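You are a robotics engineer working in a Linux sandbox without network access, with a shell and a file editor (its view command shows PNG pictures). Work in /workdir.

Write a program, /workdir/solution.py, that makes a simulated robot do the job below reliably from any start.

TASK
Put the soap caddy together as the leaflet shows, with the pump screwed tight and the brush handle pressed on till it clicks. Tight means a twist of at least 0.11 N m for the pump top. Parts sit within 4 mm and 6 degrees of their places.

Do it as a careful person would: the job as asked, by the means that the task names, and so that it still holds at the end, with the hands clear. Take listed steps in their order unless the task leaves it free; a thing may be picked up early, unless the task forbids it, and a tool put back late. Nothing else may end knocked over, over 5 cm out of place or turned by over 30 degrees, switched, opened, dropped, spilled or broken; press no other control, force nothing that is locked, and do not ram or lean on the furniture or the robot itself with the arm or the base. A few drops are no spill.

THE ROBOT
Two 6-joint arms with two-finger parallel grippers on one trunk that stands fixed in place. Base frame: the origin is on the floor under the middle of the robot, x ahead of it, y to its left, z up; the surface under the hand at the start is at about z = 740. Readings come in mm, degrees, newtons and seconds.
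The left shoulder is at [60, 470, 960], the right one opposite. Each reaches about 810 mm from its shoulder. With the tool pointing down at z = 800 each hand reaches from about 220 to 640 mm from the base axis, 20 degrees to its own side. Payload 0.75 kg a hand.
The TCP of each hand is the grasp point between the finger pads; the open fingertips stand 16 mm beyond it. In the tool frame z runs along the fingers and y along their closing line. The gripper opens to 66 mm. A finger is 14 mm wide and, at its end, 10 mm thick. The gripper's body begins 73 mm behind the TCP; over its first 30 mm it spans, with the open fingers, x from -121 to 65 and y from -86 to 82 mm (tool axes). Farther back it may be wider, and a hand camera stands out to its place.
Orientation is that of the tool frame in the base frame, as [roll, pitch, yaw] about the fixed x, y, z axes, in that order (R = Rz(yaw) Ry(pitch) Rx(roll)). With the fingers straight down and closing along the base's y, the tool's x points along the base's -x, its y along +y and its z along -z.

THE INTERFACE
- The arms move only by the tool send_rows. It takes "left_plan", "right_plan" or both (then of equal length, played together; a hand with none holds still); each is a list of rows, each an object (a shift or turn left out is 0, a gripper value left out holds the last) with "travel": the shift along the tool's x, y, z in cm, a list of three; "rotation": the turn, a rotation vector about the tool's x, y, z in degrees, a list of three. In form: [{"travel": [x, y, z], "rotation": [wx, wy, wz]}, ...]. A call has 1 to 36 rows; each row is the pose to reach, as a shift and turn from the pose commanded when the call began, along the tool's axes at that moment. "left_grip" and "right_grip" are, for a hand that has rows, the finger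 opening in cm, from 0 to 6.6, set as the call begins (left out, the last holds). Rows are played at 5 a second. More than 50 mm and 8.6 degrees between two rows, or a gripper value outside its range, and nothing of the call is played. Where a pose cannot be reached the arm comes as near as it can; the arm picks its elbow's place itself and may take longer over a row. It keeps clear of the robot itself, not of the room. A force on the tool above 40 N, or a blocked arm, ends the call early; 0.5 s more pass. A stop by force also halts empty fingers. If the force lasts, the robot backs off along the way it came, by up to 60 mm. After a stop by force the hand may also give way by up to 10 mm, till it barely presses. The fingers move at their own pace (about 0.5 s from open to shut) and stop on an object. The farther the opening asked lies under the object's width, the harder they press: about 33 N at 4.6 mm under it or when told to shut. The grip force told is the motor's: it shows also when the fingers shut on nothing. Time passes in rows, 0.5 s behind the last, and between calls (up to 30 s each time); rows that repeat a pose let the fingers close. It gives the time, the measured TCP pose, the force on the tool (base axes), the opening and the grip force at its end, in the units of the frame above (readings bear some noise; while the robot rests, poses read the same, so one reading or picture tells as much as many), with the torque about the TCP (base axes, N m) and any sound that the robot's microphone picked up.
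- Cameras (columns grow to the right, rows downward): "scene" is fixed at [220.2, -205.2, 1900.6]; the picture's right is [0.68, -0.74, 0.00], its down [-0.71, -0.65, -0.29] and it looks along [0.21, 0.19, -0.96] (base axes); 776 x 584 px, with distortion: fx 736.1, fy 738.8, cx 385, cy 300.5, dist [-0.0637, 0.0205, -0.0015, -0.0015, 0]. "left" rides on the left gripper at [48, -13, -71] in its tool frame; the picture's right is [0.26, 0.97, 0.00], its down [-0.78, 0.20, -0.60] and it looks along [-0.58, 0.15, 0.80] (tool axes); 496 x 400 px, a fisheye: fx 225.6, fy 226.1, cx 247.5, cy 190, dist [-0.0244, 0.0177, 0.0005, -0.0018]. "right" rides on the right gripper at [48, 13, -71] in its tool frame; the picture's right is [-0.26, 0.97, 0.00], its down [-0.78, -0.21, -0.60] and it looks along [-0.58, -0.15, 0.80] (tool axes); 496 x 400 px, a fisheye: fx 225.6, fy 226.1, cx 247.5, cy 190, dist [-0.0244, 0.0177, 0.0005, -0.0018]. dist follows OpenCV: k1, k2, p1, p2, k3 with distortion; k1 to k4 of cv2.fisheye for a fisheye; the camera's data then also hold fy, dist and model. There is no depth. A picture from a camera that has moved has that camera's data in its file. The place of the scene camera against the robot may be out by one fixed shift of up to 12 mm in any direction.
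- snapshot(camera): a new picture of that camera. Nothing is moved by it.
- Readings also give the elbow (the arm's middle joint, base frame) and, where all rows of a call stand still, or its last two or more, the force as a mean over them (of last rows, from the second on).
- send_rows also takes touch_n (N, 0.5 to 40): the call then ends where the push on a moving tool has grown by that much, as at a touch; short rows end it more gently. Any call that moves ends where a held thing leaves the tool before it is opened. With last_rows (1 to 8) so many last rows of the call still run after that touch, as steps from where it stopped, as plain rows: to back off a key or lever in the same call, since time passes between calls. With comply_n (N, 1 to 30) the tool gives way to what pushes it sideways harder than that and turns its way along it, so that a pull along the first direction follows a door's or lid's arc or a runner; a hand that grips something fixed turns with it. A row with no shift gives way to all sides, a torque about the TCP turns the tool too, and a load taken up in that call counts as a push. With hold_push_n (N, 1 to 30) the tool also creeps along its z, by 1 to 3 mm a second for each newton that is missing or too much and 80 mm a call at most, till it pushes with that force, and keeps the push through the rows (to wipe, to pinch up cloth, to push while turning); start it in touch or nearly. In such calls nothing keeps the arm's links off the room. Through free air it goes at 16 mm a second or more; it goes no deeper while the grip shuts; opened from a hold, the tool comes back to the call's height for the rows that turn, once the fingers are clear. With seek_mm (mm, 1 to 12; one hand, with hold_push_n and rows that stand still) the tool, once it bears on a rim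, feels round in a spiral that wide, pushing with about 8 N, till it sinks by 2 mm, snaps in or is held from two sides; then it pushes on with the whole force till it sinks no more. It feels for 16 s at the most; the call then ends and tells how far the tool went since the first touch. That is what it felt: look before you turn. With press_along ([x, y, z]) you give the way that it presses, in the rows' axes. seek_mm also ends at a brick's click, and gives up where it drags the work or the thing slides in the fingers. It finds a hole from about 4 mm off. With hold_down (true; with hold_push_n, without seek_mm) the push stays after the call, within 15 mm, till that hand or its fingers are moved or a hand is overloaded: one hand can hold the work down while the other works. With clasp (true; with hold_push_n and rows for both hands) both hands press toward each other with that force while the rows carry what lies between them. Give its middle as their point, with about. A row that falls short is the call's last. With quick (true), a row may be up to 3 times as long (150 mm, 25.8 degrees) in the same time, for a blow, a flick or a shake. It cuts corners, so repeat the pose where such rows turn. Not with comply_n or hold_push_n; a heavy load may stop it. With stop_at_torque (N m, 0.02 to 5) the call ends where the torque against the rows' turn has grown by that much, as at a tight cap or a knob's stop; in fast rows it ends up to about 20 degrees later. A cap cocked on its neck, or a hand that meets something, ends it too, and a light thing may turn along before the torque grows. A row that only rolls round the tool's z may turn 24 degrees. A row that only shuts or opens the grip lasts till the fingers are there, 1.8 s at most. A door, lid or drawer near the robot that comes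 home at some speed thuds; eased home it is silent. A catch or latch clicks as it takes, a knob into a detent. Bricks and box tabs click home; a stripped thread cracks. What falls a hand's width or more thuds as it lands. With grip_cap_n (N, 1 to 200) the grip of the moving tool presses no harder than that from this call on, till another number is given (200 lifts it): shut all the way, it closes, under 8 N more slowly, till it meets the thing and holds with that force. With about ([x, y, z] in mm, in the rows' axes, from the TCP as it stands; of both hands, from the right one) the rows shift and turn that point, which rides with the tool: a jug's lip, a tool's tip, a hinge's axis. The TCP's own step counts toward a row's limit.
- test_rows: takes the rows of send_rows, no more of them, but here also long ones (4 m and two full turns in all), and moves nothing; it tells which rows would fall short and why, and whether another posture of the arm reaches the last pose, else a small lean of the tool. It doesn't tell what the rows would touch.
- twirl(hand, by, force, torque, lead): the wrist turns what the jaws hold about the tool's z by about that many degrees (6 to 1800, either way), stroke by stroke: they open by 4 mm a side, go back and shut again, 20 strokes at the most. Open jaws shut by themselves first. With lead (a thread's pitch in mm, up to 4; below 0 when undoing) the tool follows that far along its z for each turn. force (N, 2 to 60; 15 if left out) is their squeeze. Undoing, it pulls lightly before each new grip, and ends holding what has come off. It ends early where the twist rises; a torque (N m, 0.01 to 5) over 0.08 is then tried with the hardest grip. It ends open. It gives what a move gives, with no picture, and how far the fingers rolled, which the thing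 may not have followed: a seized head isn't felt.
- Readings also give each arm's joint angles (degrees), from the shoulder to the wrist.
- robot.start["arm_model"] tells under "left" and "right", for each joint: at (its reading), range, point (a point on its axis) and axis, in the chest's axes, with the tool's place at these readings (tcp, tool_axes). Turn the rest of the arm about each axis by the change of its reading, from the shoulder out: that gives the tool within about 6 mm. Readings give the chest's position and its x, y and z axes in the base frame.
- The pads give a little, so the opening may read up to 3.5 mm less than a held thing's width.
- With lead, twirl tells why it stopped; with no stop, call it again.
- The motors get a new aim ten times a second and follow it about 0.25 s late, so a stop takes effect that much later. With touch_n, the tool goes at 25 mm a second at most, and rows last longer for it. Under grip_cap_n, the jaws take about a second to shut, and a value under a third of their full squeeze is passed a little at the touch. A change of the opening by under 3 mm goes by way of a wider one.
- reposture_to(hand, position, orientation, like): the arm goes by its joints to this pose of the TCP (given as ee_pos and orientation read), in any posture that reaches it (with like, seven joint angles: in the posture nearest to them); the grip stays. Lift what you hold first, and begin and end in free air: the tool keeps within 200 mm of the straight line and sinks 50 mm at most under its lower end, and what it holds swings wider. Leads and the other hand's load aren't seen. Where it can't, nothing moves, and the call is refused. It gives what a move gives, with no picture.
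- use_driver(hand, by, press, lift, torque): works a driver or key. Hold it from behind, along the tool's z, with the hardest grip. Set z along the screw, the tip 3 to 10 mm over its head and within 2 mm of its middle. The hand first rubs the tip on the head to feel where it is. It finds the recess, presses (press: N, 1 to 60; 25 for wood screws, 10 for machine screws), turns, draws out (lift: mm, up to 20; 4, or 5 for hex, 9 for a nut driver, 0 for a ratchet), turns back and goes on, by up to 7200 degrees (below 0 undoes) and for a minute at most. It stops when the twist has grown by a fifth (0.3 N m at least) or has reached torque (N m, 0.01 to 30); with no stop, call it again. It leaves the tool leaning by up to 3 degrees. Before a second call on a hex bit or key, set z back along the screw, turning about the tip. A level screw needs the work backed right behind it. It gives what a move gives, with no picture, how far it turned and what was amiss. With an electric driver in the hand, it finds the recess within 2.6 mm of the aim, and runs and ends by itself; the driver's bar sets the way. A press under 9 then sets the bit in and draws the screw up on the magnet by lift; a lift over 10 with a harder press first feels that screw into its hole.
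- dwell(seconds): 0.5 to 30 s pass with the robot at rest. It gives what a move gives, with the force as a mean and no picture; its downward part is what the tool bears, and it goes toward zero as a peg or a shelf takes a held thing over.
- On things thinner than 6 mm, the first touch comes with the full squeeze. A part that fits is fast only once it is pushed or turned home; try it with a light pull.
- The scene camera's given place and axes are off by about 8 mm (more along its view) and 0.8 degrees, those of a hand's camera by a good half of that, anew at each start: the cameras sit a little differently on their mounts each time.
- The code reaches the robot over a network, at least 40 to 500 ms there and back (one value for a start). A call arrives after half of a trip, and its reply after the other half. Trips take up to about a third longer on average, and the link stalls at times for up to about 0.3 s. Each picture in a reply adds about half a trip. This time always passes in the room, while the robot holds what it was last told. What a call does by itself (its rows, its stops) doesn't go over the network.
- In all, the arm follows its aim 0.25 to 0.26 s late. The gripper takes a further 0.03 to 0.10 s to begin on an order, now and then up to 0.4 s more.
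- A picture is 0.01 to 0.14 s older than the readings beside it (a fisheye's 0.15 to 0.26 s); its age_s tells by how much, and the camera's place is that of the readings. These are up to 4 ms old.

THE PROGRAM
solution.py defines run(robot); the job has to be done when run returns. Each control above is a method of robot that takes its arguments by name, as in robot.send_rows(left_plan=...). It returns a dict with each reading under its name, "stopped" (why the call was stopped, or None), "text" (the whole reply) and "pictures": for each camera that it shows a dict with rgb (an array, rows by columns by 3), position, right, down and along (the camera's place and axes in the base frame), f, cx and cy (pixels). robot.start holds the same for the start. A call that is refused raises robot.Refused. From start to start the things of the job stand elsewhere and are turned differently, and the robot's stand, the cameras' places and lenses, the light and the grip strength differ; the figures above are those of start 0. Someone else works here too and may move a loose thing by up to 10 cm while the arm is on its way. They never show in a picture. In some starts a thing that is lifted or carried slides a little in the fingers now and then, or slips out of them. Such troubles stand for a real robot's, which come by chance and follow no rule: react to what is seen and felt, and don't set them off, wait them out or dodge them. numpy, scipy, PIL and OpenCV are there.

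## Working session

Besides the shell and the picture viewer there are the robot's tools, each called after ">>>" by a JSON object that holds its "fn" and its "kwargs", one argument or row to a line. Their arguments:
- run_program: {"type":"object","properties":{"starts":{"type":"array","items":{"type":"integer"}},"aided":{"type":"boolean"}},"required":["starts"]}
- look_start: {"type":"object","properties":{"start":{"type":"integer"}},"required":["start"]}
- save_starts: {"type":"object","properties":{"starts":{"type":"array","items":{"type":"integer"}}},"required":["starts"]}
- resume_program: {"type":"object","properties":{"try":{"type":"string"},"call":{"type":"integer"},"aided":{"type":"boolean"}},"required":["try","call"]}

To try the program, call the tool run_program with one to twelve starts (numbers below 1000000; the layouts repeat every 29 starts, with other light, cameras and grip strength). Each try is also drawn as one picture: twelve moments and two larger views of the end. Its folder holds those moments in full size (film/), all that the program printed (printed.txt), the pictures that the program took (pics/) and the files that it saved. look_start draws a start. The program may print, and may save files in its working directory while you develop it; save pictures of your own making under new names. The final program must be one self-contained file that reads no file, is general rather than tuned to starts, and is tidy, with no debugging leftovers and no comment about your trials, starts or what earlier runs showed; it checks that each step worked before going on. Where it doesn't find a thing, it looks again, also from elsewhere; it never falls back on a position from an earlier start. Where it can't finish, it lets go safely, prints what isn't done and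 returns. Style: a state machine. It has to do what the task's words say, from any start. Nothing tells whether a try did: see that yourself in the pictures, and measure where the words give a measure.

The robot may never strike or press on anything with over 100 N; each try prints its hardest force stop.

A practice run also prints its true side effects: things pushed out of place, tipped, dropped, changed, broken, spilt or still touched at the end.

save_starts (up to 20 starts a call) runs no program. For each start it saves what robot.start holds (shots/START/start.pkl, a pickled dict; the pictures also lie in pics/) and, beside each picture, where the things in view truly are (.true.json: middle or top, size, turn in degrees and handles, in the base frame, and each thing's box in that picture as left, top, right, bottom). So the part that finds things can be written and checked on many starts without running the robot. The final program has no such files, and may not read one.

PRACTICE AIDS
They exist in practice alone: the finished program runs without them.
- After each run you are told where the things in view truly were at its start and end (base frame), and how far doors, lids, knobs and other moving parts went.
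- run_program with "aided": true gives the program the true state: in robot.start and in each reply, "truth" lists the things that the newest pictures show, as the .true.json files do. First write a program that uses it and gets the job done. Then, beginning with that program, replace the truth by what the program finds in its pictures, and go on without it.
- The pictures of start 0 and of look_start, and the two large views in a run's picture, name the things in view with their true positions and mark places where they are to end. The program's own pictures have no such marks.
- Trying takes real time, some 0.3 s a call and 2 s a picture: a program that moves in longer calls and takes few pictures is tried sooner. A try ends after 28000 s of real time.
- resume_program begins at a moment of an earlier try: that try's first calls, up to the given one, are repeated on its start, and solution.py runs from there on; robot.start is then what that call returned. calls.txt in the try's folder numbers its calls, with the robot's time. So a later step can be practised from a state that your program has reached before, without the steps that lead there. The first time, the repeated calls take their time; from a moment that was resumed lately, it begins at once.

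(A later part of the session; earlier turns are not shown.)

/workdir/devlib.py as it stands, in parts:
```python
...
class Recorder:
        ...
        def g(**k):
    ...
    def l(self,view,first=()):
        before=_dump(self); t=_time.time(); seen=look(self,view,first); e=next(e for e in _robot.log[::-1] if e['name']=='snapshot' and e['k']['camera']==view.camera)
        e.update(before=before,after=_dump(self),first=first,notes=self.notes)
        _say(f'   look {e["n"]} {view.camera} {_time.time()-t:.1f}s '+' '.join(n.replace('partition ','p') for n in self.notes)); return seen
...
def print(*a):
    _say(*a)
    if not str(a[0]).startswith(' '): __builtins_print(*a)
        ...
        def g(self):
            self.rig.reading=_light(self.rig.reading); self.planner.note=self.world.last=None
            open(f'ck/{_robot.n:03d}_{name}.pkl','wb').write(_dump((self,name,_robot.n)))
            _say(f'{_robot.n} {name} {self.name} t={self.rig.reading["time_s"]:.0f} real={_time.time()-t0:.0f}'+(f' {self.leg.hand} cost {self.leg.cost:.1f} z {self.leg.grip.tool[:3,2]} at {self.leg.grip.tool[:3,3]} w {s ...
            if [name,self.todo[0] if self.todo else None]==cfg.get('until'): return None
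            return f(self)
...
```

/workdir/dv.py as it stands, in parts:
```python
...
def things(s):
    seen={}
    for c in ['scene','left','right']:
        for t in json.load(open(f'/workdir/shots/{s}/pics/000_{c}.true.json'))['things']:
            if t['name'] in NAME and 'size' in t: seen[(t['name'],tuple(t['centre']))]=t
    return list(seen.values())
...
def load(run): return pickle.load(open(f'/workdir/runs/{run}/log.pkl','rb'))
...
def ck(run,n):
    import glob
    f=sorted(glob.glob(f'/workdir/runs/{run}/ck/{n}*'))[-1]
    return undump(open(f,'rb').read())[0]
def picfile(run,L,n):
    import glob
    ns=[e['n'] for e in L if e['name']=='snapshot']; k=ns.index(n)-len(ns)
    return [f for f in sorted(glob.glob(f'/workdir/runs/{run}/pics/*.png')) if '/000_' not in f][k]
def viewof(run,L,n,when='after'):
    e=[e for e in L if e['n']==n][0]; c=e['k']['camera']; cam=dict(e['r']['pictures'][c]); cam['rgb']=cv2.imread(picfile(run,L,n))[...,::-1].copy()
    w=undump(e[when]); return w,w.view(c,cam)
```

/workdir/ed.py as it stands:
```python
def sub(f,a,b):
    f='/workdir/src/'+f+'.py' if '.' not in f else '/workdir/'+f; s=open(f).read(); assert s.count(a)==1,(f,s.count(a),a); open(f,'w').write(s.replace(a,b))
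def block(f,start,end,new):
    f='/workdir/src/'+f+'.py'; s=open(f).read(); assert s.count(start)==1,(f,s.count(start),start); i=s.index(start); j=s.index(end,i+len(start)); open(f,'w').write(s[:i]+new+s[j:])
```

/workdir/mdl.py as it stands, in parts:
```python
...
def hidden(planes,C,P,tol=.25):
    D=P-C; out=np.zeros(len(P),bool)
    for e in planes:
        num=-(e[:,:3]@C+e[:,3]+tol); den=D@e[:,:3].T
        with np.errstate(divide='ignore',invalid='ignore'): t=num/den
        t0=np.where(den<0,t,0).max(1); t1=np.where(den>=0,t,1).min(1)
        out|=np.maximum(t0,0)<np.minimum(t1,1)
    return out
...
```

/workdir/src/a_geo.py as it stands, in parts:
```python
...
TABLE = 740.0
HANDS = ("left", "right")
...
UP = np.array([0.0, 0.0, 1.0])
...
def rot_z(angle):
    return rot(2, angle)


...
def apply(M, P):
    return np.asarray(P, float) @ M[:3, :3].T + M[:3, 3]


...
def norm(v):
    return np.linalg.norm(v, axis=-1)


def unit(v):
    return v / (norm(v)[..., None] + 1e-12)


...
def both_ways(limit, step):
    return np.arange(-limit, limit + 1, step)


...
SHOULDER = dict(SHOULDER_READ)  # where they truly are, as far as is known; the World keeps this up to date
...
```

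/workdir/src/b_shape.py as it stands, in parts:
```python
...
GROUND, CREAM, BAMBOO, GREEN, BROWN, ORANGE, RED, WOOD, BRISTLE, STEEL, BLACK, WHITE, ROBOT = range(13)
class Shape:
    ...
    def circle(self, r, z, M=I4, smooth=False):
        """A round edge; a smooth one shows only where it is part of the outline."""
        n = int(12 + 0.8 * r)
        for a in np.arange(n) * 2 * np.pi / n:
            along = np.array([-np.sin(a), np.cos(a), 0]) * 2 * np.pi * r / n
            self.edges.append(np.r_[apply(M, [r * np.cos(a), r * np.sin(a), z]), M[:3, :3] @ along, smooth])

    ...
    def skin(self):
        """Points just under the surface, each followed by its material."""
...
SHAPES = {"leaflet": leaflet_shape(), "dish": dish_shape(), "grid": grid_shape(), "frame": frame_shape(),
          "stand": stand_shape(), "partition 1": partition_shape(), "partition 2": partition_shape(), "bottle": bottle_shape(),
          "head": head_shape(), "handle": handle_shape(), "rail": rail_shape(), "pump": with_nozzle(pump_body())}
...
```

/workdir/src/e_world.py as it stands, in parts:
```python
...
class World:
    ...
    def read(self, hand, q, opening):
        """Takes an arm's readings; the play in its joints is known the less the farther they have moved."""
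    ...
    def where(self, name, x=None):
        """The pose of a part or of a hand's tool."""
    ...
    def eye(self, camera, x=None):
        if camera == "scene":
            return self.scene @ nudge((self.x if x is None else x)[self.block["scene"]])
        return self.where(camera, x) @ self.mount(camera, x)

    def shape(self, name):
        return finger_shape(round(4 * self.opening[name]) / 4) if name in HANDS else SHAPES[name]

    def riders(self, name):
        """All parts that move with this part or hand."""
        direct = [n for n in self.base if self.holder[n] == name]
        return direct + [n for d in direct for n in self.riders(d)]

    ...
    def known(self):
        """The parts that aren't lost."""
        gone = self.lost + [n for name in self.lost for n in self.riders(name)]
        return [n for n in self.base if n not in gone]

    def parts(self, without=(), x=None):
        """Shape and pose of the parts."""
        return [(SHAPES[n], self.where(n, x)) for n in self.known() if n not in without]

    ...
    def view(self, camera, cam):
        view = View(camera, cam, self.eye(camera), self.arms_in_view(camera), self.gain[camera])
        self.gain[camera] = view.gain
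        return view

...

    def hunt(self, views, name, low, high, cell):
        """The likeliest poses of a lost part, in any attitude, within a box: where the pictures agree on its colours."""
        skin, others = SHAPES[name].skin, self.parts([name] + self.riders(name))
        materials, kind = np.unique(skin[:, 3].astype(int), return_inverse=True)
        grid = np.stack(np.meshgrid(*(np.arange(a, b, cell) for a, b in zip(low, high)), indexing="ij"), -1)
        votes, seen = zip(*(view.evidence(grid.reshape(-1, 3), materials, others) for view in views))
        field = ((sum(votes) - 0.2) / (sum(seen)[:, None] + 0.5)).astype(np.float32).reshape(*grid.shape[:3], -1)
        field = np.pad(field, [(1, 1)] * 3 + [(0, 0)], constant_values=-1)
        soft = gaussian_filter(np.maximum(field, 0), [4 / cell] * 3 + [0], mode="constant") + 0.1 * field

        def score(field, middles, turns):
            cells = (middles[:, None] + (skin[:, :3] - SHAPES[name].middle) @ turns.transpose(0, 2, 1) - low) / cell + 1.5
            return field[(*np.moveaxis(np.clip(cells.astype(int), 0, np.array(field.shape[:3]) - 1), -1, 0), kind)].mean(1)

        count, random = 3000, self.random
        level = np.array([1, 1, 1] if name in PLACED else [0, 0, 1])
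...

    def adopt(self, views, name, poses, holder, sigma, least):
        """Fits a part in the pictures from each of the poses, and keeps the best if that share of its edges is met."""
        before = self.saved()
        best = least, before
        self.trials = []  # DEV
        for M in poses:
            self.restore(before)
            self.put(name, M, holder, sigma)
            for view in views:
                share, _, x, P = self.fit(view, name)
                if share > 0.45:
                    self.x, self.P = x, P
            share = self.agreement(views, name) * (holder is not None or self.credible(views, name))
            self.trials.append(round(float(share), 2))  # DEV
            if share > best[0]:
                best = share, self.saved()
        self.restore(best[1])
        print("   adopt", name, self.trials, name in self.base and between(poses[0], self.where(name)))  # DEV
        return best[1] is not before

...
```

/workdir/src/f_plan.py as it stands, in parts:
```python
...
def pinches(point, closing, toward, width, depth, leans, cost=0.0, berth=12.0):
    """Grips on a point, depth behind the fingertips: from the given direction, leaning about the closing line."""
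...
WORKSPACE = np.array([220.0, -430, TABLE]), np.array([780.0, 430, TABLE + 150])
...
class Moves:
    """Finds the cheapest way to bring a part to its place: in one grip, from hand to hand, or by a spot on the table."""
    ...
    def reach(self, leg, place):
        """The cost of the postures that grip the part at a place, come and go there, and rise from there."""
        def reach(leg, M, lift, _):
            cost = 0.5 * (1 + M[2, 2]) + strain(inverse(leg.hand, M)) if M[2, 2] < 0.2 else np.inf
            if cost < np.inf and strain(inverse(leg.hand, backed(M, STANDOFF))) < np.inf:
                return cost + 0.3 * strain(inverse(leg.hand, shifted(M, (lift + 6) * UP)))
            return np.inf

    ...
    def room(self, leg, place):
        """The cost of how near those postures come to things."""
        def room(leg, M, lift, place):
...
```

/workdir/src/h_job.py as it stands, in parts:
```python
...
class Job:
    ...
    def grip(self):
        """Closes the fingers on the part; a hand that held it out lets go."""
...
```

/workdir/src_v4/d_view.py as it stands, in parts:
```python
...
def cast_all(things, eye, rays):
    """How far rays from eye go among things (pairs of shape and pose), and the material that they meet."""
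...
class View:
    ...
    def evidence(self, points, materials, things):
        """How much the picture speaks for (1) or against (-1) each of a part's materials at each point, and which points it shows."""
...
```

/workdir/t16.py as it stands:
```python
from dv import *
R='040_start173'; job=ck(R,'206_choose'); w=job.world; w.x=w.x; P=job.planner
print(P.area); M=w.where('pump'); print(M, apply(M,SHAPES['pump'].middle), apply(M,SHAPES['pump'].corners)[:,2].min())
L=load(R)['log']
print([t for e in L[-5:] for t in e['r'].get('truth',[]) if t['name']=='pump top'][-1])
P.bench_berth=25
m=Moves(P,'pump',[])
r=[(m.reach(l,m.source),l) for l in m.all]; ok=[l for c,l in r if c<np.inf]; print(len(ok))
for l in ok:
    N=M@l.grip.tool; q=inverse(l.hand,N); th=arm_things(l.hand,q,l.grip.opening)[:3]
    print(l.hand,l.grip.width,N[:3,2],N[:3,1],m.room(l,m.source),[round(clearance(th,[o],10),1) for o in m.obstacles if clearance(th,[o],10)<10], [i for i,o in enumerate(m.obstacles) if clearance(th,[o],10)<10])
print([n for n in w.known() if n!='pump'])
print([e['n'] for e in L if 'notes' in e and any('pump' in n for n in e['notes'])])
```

View /workdir/v/a.png

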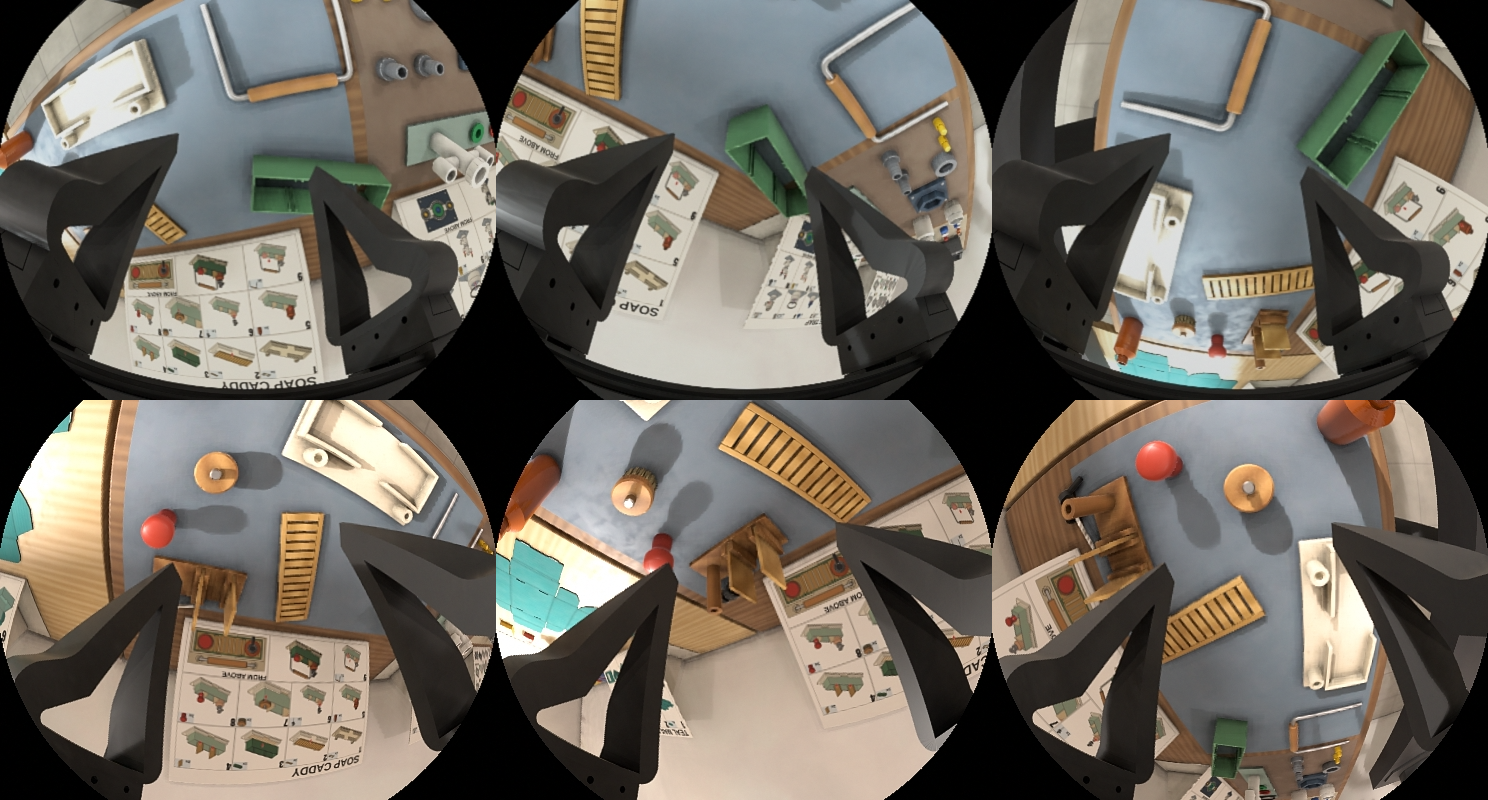

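View /workdir/v/b.png

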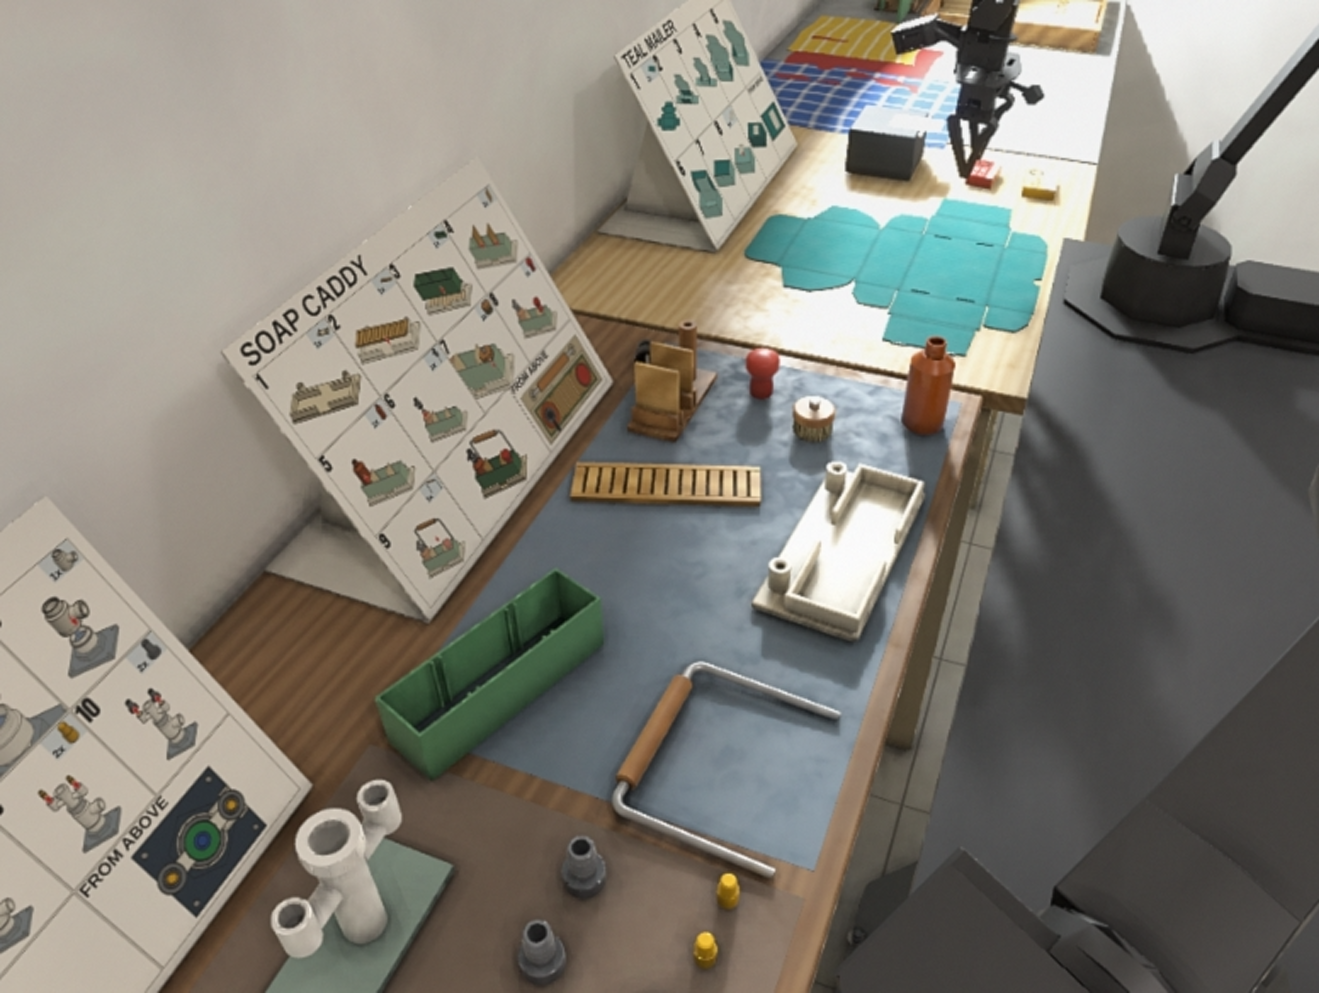

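```bash
cd /workdir; export OMP_NUM_THREADS=1 OPENBLAS_NUM_THREADS=1; python t16.py 2>&1 | cut -c1-170 | (head -8; echo ...; tail -32); cat > t17.py <<'E'
from dv import *
for s in range(29):
    T=things(s)
    p=[t for t in T if t['name']=='pump top']; st=[t for t in T if t['name']=='parts stand']
    if p and st: print(s,p[0]['centre'],{k:v for k,v in p[0].items() if k in('turn','tilt','turn_deg','yaw')},st[0]['centre'],round(norm(np.array(p[0]['centre'][:2])-st[0]['centre'][:2])), round(min(norm(np.array(p[0]['centre'][:2])-SHOULDER[h][:2]) for h in HANDS)))
    else: print(s,'none')
E
python t17.py
```

```text
[[ 290.87 -302.51]
 [ 731.38  409.18]]
[[  -0.07   -0.7    -0.71  738.86]
 [   0.06   -0.71    0.7  -310.23]
 [  -1.      0.01    0.1   746.94]
 [   0.      0.      0.      1.  ]] [ 710.48 -267.89  751.64] 737.7314854638005
{'name': 'pump top', 'centre': [706.0, -270.0, 750.0], 'size': [30.0, 51.0, 102.0], 'yaw': -150.0, 'tilt': 83, 'foot_top_z': [720.0, 779.0]}
117
...
right 5 [ 0.57  0.65 -0.5 ] [-0.41 -0.3  -0.86] inf [np.float64(-25.7), np.float64(-12.3)] [11, 14]
right 5 [ 0.7  -0.2  -0.68] [-0.64 -0.59 -0.49] inf [np.float64(-22.5), np.float64(-5.6)] [4, 11]
right 5 [ 0.6   0.01 -0.8 ] [-0.64 -0.59 -0.49] inf [np.float64(-3.2), np.float64(-4.8)] [4, 11]
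right 5 [ 0.46  0.21 -0.86] [-0.64 -0.59 -0.49] inf [np.float64(-3.5)] [11]
right 5 [ 0.58 -0.32 -0.75] [-0.7  -0.67 -0.25] inf [np.float64(-22.9), np.float64(-2.2)] [4, 11]
right 5 [ 0.45 -0.14 -0.88] [-0.7  -0.67 -0.25] inf [np.float64(-3.3), np.float64(-1.3)] [4, 11]
right 5 [ 0.97  0.   -0.26] [0.25 0.13 0.96] inf [np.float64(-7.4), np.float64(-58.0), np.float64(-6.4)] [4, 11, 14]
right 5 [ 0.92  0.26 -0.28] [0.25 0.13 0.96] inf [np.float64(-54.8), np.float64(-11.5)] [11, 14]
right 5 [ 0.82  0.5  -0.28] [0.25 0.13 0.96] inf [np.float64(-54.0), np.float64(-17.3)] [11, 14]
right 5 [ 0.9  -0.04 -0.42] [0.41 0.3  0.86] inf [np.float64(-13.1), np.float64(-38.4)] [4, 11]
right 5 [ 0.85  0.21 -0.48] [0.41 0.3  0.86] inf [np.float64(8.7), np.float64(-31.0)] [4, 11]
right 5 [ 0.73  0.45 -0.51] [0.41 0.3  0.86] inf [np.float64(-26.2), np.float64(-10.1)] [11, 14]
right 5 [ 0.57  0.65 -0.5 ] [0.41 0.3  0.86] inf [np.float64(-28.1), np.float64(-30.5)] [11, 14]
right 5 [ 0.82 -0.11 -0.57] [0.55 0.46 0.7 ] inf [np.float64(-14.3), np.float64(-15.5)] [4, 11]
right 5 [ 0.74  0.12 -0.66] [0.55 0.46 0.7 ] inf [np.float64(1.8), np.float64(-9.6)] [4, 11]
right 5 [ 0.61  0.35 -0.71] [0.55 0.46 0.7 ] inf [np.float64(-8.5), np.float64(-6.1)] [11, 14]
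right 5 [ 0.44  0.55 -0.71] [0.55 0.46 0.7 ] inf [np.float64(-8.5), np.float64(-16.9)] [11, 14]
right 5 [ 0.7  -0.2  -0.68] [0.64 0.59 0.49] inf [np.float64(-13.8), np.float64(-7.9)] [4, 11]
right 5 [ 0.6   0.01 -0.8 ] [0.64 0.59 0.49] inf [np.float64(-2.3), np.float64(-7.1)] [4, 11]
right 5 [ 0.46  0.21 -0.86] [0.64 0.59 0.49] inf [np.float64(-5.8)] [11]
right 5 [ 0.97  0.   -0.26] [-0.25 -0.13 -0.96] inf [np.float64(-12.2), np.float64(-58.3)] [4, 11]
right 5 [ 0.92  0.26 -0.28] [-0.25 -0.13 -0.96] inf [np.float64(2.9), np.float64(-54.9), np.float64(-10.2)] [4, 11, 14]
right 5 [ 0.82  0.5  -0.28] [-0.25 -0.13 -0.96] inf [np.float64(-54.0), np.float64(-21.9)] [11, 14]
right 5 [ 0.9  -0.04 -0.42] [-0.41 -0.3  -0.86] inf [np.float64(-12.5), np.float64(-39.0)] [4, 11]
right 5 [ 0.85  0.21 -0.48] [-0.41 -0.3  -0.86] inf [np.float64(3.0), np.float64(-31.4), np.float64(6.1)] [4, 11, 14]
right 5 [ 0.73  0.45 -0.51] [-0.41 -0.3  -0.86] inf [np.float64(-26.3), np.float64(-8.4)] [11, 14]
right 5 [ 0.74  0.12 -0.66] [-0.55 -0.46 -0.7 ] inf [np.float64(-6.5), np.float64(-9.6)] [4, 11]
right 5 [ 0.7  -0.2  -0.68] [-0.64 -0.59 -0.49] inf [np.float64(-15.1), np.float64(-7.9)] [4, 11]
right 5 [ 0.6   0.01 -0.8 ] [-0.64 -0.59 -0.49] inf [np.float64(-15.4), np.float64(-7.1)] [4, 11]
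right 5 [ 0.46  0.21 -0.86] [-0.64 -0.59 -0.49] inf [np.float64(7.0), np.float64(-5.8)] [4, 11]
['leaflet', 'dish', 'frame', 'grid', 'stand', 'partition 1', 'partition 2', 'bottle', 'handle', 'head', 'rail']
[16, 94, 96, 133, 135, 137, 142]
0 none
1 [435.0, 24.0, 764.0] {'yaw': 151.0, 'tilt': 99} [559.0, -76.0, 781.0] 159 583
2 none
3 [662.0, -218.0, 756.0] {'yaw': 45.0, 'tilt': 99} [624.0, -132.0, 781.0] 94 653
4 [524.0, 2.0, 764.0] {'yaw': -26.0, 'tilt': 99} [559.0, -291.0, 781.0] 295 659
5 none
6 [534.0, 90.0, 763.0] {'yaw': -80.0, 'tilt': 99} [538.0, -117.0, 781.0] 207 608
7 [430.0, -213.0, 756.0] {'yaw': -119.0, 'tilt': 99} [624.0, -105.0, 781.0] 222 450
8 [410.0, 10.0, 756.0] {'yaw': -38.0, 'tilt': 99} [565.0, -87.0, 781.0] 183 578
9 [386.0, -126.0, 756.0] {'yaw': 60.0, 'tilt': 99} [572.0, -102.0, 781.0] 188 474
10 [546.0, 38.0, 752.0] {'yaw': -52.0, 'tilt': 83} [623.0, -245.0, 781.0] 293 650
11 none
12 none
13 [596.0, -146.0, 756.0] {'yaw': 136.0, 'tilt': 99} [600.0, -286.0, 781.0] 140 626
14 [609.0, -359.0, 756.0] {'yaw': 119.0, 'tilt': 99} [619.0, -236.0, 781.0] 123 560
15 [627.0, -329.0, 757.0] {'yaw': 92.0, 'tilt': 99} [549.0, -253.0, 781.0] 109 584
16 [482.0, -81.0, 756.0] {'yaw': -100.0, 'tilt': 99} [574.0, -203.0, 781.0] 153 574
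17 [513.0, 35.0, 756.0] {'yaw': 94.0, 'tilt': 99} [602.0, -50.0, 781.0] 123 628
18 none
19 [520.0, 151.0, 764.0] {'yaw': 55.0, 'tilt': 99} [616.0, -79.0, 781.0] 249 560
20 none
21 none
22 [429.0, -32.0, 756.0] {'yaw': 46.0, 'tilt': 99} [565.0, -207.0, 781.0] 222 573
23 [607.0, -249.0, 756.0] {'yaw': 65.0, 'tilt': 99} [565.0, -201.0, 781.0] 64 590
24 [559.0, -198.0, 756.0] {'yaw': -49.0, 'tilt': 99} [555.0, -89.0, 781.0] 109 568
25 [527.0, 76.0, 752.0] {'yaw': -87.0, 'tilt': 83} [554.0, -117.0, 781.0] 195 611
26 [497.0, 174.0, 752.0] {'yaw': -9.0, 'tilt': 83} [564.0, -76.0, 781.0] 259 528
27 [361.0, -317.0, 756.0] {'yaw': -101.0, 'tilt': 99} [618.0, -252.0, 781.0] 265 338
28 [706.0, -270.0, 749.0] {'yaw': -150.0, 'tilt': 83} [639.0, -180.0, 781.0] 112 676
```

```bash
cd /workdir; export OMP_NUM_THREADS=1 OPENBLAS_NUM_THREADS=1; cat > t18.py <<'E'
from dv import *
import f_plan
R='040_start173'; job=ck(R,'206_choose'); w=job.world; w.x=w.x; P=job.planner
M=w.where('pump'); print(apply(M,[0,-35,97]),apply(M,[0,0,97]),apply(M,[0,0,66]),apply(M,[0,0,0])); S=w.where('stand'); print(apply(S,[[-70,-30,0],[70,-30,0],[70,30,0],[-70,30,0],[46.3,0,82]]))
m=Moves(P,'pump',[])
for h,wd,d,b in ((66,29.5,10,12),(66,29.5,6,10),(66,29.5,4,8),(66,29.5,3,8),(95,21.2,4,8),(95,21.2,3,8),(82,9.2,3,8),(46,5,3,8),(38,5,3,8)):
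    gs=[g for a in range(0,360,5) for g in pinches(h*UP,rot_z(a)@Y,-UP,wd,d,both_ways(140,5),0,b)]
    gs=[g for g in gs if (M@g.tool)[2,2]<-0.3]
    legs=[l for l in m.legs(gs) if l.hand=='right' and m.reach(l,m.source)<np.inf]
    c=sorted((m.reach(l,m.source)+m.room(l,m.source),i) for i,l in enumerate(legs))
    ok=[(round(x,1),i) for x,i in c if x<np.inf]
    print(h,wd,d,b,len(legs),len(ok))
    for x,i in ok[:3]:
        N=M@legs[i].grip.tool; print('    ',x,round(m.reach(legs[i],m.source),1),N[:3,2],N[:3,1])
E
time python t18.py; python - <<'E'
import cv2,glob
fs=sorted(glob.glob('/workdir/runs/040_start173/pics/*right.png')); print(fs[:8])
cv2.imwrite('/workdir/v/a.png',cv2.hconcat([cv2.imread(f) for f in fs[1:4]]))
E
```

```text
[ 694.58 -217.54  755.9 ] [ 670.04 -242.5   756.19] [ 692.04 -264.14  753.23] [ 738.86 -310.23  746.94]
[[ 608.54 -108.8   740.42]
 [ 607.67 -248.8   740.62]
 [ 667.67 -249.17  740.77]
 [ 668.54 -109.17  740.57]
 [ 637.61 -225.17  822.66]]
66 29.5 10 12 275 0
66 29.5 6 10 281 0
66 29.5 4 8 291 4
     2.7 1.1 [ 0.35  0.11 -0.93] [-0.68 -0.65 -0.33]
     3.7 2.5 [ 0.29  0.18 -0.94] [-0.68 -0.65 -0.33]
     4.1 0.6 [ 0.4   0.04 -0.91] [-0.68 -0.65 -0.33]
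66 29.5 3 8 293 8
     2.0 1.0 [ 0.35  0.11 -0.93] [-0.68 -0.65 -0.33]
     2.2 0.5 [ 0.4   0.04 -0.91] [-0.68 -0.65 -0.33]
     3.0 0.5 [ 0.35  0.23 -0.91] [-0.67 -0.62 -0.41]
95 21.2 4 8 334 0
95 21.2 3 8 336 1
     5.2 2.3 [ 0.17  0.42 -0.89] [-0.67 -0.62 -0.41]
82 9.2 3 8 321 10
     3.0 0.1 [ 0.35  0.23 -0.91] [0.67 0.62 0.41]
     3.1 0.1 [ 0.41  0.28 -0.87] [0.64 0.59 0.49]
     3.2 0.1 [ 0.46  0.21 -0.86] [0.64 0.59 0.49]
46 5 3 8 264 11
     1.4 0.6 [ 0.41  0.28 -0.87] [-0.64 -0.59 -0.49]
     1.6 0.3 [ 0.46  0.21 -0.86] [-0.64 -0.59 -0.49]
     2.0 0.4 [ 0.51  0.26 -0.82] [-0.62 -0.55 -0.56]
38 5 3 8 249 9
     1.7 0.6 [ 0.46  0.1  -0.88] [-0.67 -0.62 -0.41]
     1.9 0.4 [ 0.46  0.21 -0.86] [-0.64 -0.59 -0.49]
     2.0 1.2 [ 0.41  0.16 -0.9 ] [-0.67 -0.62 -0.41]
['/workdir/runs/040_start173/pics/000_right.png', '/workdir/runs/040_start173/pics/017_right.png', '/workdir/runs/040_start173/pics/020_right.png', '/workdir/runs/040_start173/pics/023_right.png', '/workdir/runs/040_start173/pics/050_right.png', '/workdir/runs/040_start173/pics/054_right.png', '/workdir/runs/040_start173/pics/064_right.png', '/workdir/runs/040_start173/pics/070_right.png']
real	0m12.059s
user	0m11.901s
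sys	0m0.136s
```

View /workdir/v/a.png

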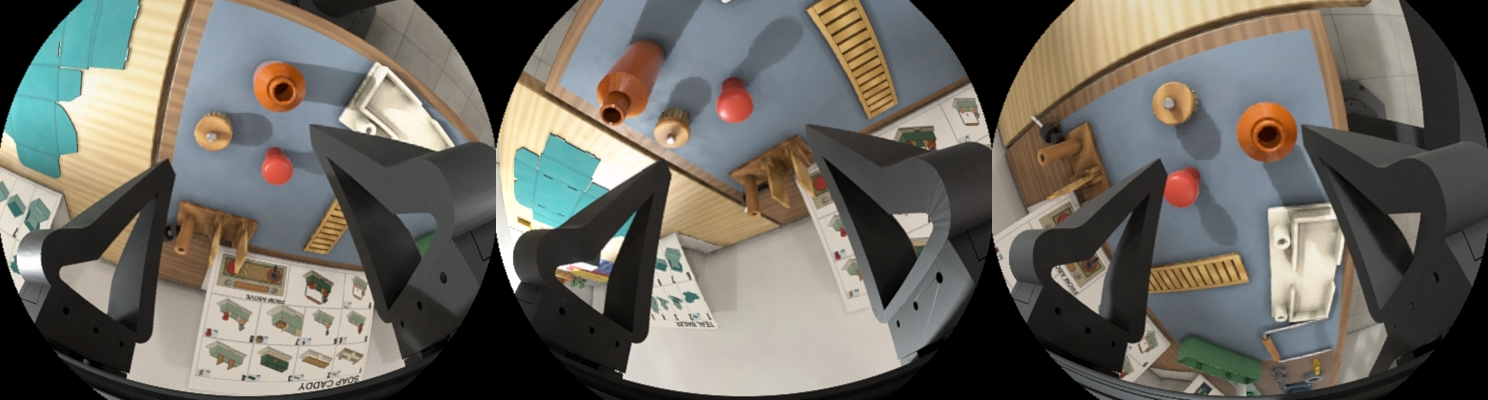

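```bash
cd /workdir; export OMP_NUM_THREADS=1 OPENBLAS_NUM_THREADS=1; cat > t19.py <<'E'
from dv import *
R='040_start5156'; L=load(R)['log']
snaps=[e for e in L if e['name']=='snapshot']
print([(e['n'],e['k']['camera'],'after' in e) for e in snaps])
job=ck(R,'046_finish'); W=job.world
views=[]
for e in snaps:
    if 'after' in e:
        w,v=viewof(R,L,e['n']); views.append((e['n'],v))
job0=ck(R,'017_seek'); w=job0.world; w.x=w.x
e=[e for e in snaps if e['k']['camera']=='scene'][1]; cam=dict(e['r']['pictures']['scene']); cam['rgb']=cv2.imread(picfile(R,L,e['n']))[...,::-1].copy()
scene=w.view('scene',cam)
V=[scene]+[v for n,v in views if n<=17]
print(w.known(), w.where('leaflet')[:3,3], job0.planner.area)
for top in (150,45):
    t=time.time(); P=w.hunt(V,'pump',WORKSPACE[0],np.r_[WORKSPACE[1][:2],TABLE+top],5); print(top,round(time.time()-t),[apply(M,SHAPES['pump'].middle).round() for M in P])
pickle.dump(0,open('/dev/null','wb'))
low,high=WORKSPACE
grid=np.stack(np.meshgrid(np.arange(low[0],high[0],5),np.arange(low[1],high[1],5),[TABLE+14],indexing='ij'),-1)[:,:,0]
pts=grid.reshape(-1,3)
votes,seen=zip(*(v.evidence(pts,[BLACK],w.parts()) for v in V))
f=((sum(votes)-0.2)/(sum(seen)[:,None]+0.5)).reshape(grid.shape[:2])
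sh=sum(s*(v.cam['f']/norm(pts-v.eye[:3,3]))**2 for s,v in zip(seen,V)).reshape(grid.shape[:2])
im=np.vstack([np.clip((f+1)*127,0,255),np.clip(sh*100,0,255)]).astype(np.uint8)
im=cv2.cvtColor(cv2.resize(im,None,fx=4,fy=4,interpolation=cv2.INTER_NEAREST),cv2.COLOR_GRAY2BGR)
for o in (0,grid.shape[0]): cv2.circle(im,(int((-249-low[1])/5*4),int(((607-low[0])/5+o)*4)),30,(0,0,255))
cv2.imwrite('v/a.png',im)
E
time python t19.py
```

```text
[(3, 'scene', False), (5, 'left', True), (7, 'left', True), (9, 'left', True), (12, 'right', True), (14, 'right', True), (16, 'right', True), (18, 'scene', False), (20, 'left', True), (23, 'left', True), (24, 'right', True), (27, 'left', True), (29, 'left', True), (32, 'right', True), (34, 'right', True), (36, 'right', True), (38, 'right', True), (40, 'left', True), (44, 'right', True), (46, 'right', True)]
['leaflet', 'dish', 'frame', 'grid', 'stand', 'partition 1', 'partition 2', 'bottle', 'handle', 'head', 'rail'] [642.    -1.07 743.86] [[ 246.43 -307.09]
 [ 611.59  345.57]]
150 4 [array([ 749., -309.,  869.]), array([ 749., -312.,  868.]), array([ 765., -323.,  860.]), array([ 753., -329.,  864.]), array([ 756., -320.,  853.])]
45 2 [array([718., 413., 763.]), array([711., 406., 766.]), array([715., 402., 766.]), array([717., 415., 771.]), array([715., 407., 762.])]
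real	0m12.882s
user	0m10.068s
sys	0m2.789s
```

View /workdir/v/a.png

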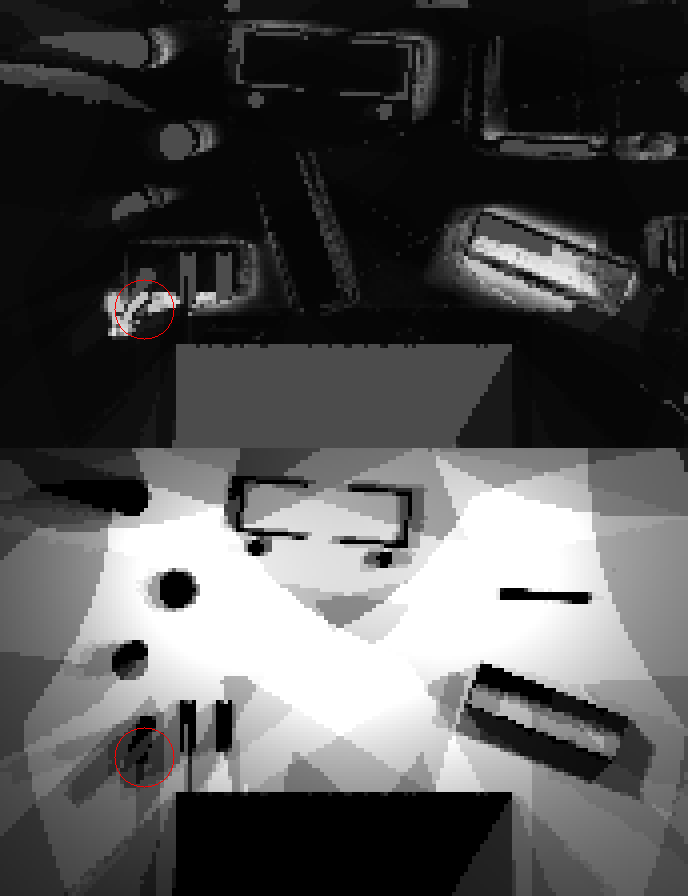

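```bash
cd /workdir; export OMP_NUM_THREADS=1 OPENBLAS_NUM_THREADS=1; cp -r src src_v5; python - <<'E'
from ed import *
sub('e_world','''    def hunt(self, views, name, low, high, cell):
        """The likeliest poses of a lost part, in any attitude, within a box: where the pictures agree on its colours."""''','''    def hunt(self, views, name, low, high, cell, refuted=()):
        """The likeliest poses of a lost part, in any attitude, within a box and away from the refuted ones: where the pictures agree on its colours."""''')
sub('e_world','''        field = np.pad(field, [(1, 1)] * 3''','''        for M in refuted:
            field[norm((grid - apply(M, SHAPES[name].middle))[..., :2]) < 60] = -1
        field = np.pad(field, [(1, 1)] * 3''')
E
cat > t19.py <<'E'
from dv import *
R='040_start5156'; L=load(R)['log']
snaps=[e for e in L if e['name']=='snapshot']
views=[]
for e in snaps:
    if 'after' in e and e['n']<=17:
        w,v=viewof(R,L,e['n']); views.append((e['n'],v))
job0=ck(R,'017_seek'); w=job0.world; w.x=w.x
e=[e for e in snaps if e['k']['camera']=='scene'][1]; cam=dict(e['r']['pictures']['scene']); cam['rgb']=cv2.imread(picfile(R,L,e['n']))[...,::-1].copy()
scene=w.view('scene',cam)
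V=[scene]+[v for n,v in views if n<=17]
for top in (150,60,45):
    ref=[]
    for i in range(6):
        ref+=w.hunt(V,'pump',WORKSPACE[0],np.r_[WORKSPACE[1][:2],TABLE+top],5,ref)[:1]
    print(top,[apply(M,SHAPES['pump'].middle).round() for M in ref])
E
time python t19.py
```

```text
150 [array([ 749., -309.,  869.]), array([ 728., -403.,  869.]), array([231., 135., 838.]), array([665., 414., 814.]), array([549., 240., 752.]), array([728., 222., 840.])]
60 [array([721., 399., 776.]), array([558., 242., 754.]), array([ 430., -399.,  763.]), array([ 353., -371.,  762.]), array([557., 403., 763.]), array([399., 380., 764.])]
45 [array([716., 403., 768.]), array([554., 251., 748.]), array([ 391., -391.,  751.]), array([545., 402., 763.]), array([ 308., -342.,  757.]), array([430., 380., 754.])]
real	0m46.879s
user	0m43.258s
sys	0m3.567s
```

```bash
cd /workdir; export OMP_NUM_THREADS=1 OPENBLAS_NUM_THREADS=1; cp src_v5/e_world.py src/e_world.py; python - <<'E'
from ed import *
sub('e_world','''    def adopt(self, views''','''    def leads(self, views, name, spots):
        """The spots of a grid over the table, the most promising first: where a lost part's main colour shows, then what is hidden."""
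        points, others = spots.reshape(-1, 3), self.parts([name] + self.riders(name))
        material = np.bincount(SHAPES[name].skin[:, 3].astype(int)).argmax()
        votes, seen = zip(*(view.evidence(points, [material], others) for view in views))
        above = points.mean(0) + 9000 * UP
        covered = cast_all(others, above, unit(points - above))[0] < norm(points - above) + 6
        promise = gaussian_filter(np.where(covered, -1, (sum(votes)[:, 0] - 0.2) / (sum(seen) + 0.5)).reshape(spots.shape[:2]), 2).ravel()
        while promise.max() > -1:
            best = points[promise.argmax()]
            promise[norm(points - best) < 70] = -1
            yield best

    def adopt(self, views''')
E
cat >> t19.py <<'E'
E
python - <<'E'
s=open('/workdir/t19.py').read(); s=s[:s.index('for top in')]
s+='''
spots=np.stack(np.meshgrid(*(np.arange(a,b,5) for a,b in zip(*WORKSPACE))),-1)[:,:,2]
for VV in (V,V[:1]):
    t=time.time(); print([p.round() for p in itertools.islice(w.leads(VV,'pump',spots),10)],time.time()-t)
'''
open('/workdir/t19.py','w').write(s)
E
time python t19.py
```

```text
[array([560., 275., 750.]), array([540., 205., 750.]), array([ 610., -285.,  750.]), array([ 595., -215.,  750.]), array([ 275., -230.,  750.]), array([510., 140., 750.]), array([325.,  95., 750.]), array([575., 350., 750.]), array([405., 400., 750.]), array([ 275., -315.,  750.])] 0.18387126922607422
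[array([400., 400., 750.]), array([305., 100., 750.]), array([ 270., -225.,  750.]), array([520., 305., 750.]), array([495., 235., 750.]), array([ 630., -285.,  750.]), array([565., 250., 750.]), array([380., 190., 750.]), array([540., 180., 750.]), array([ 575., -115.,  750.])] 0.052384376525878906
real	0m3.595s
user	0m2.618s
sys	0m0.937s
```

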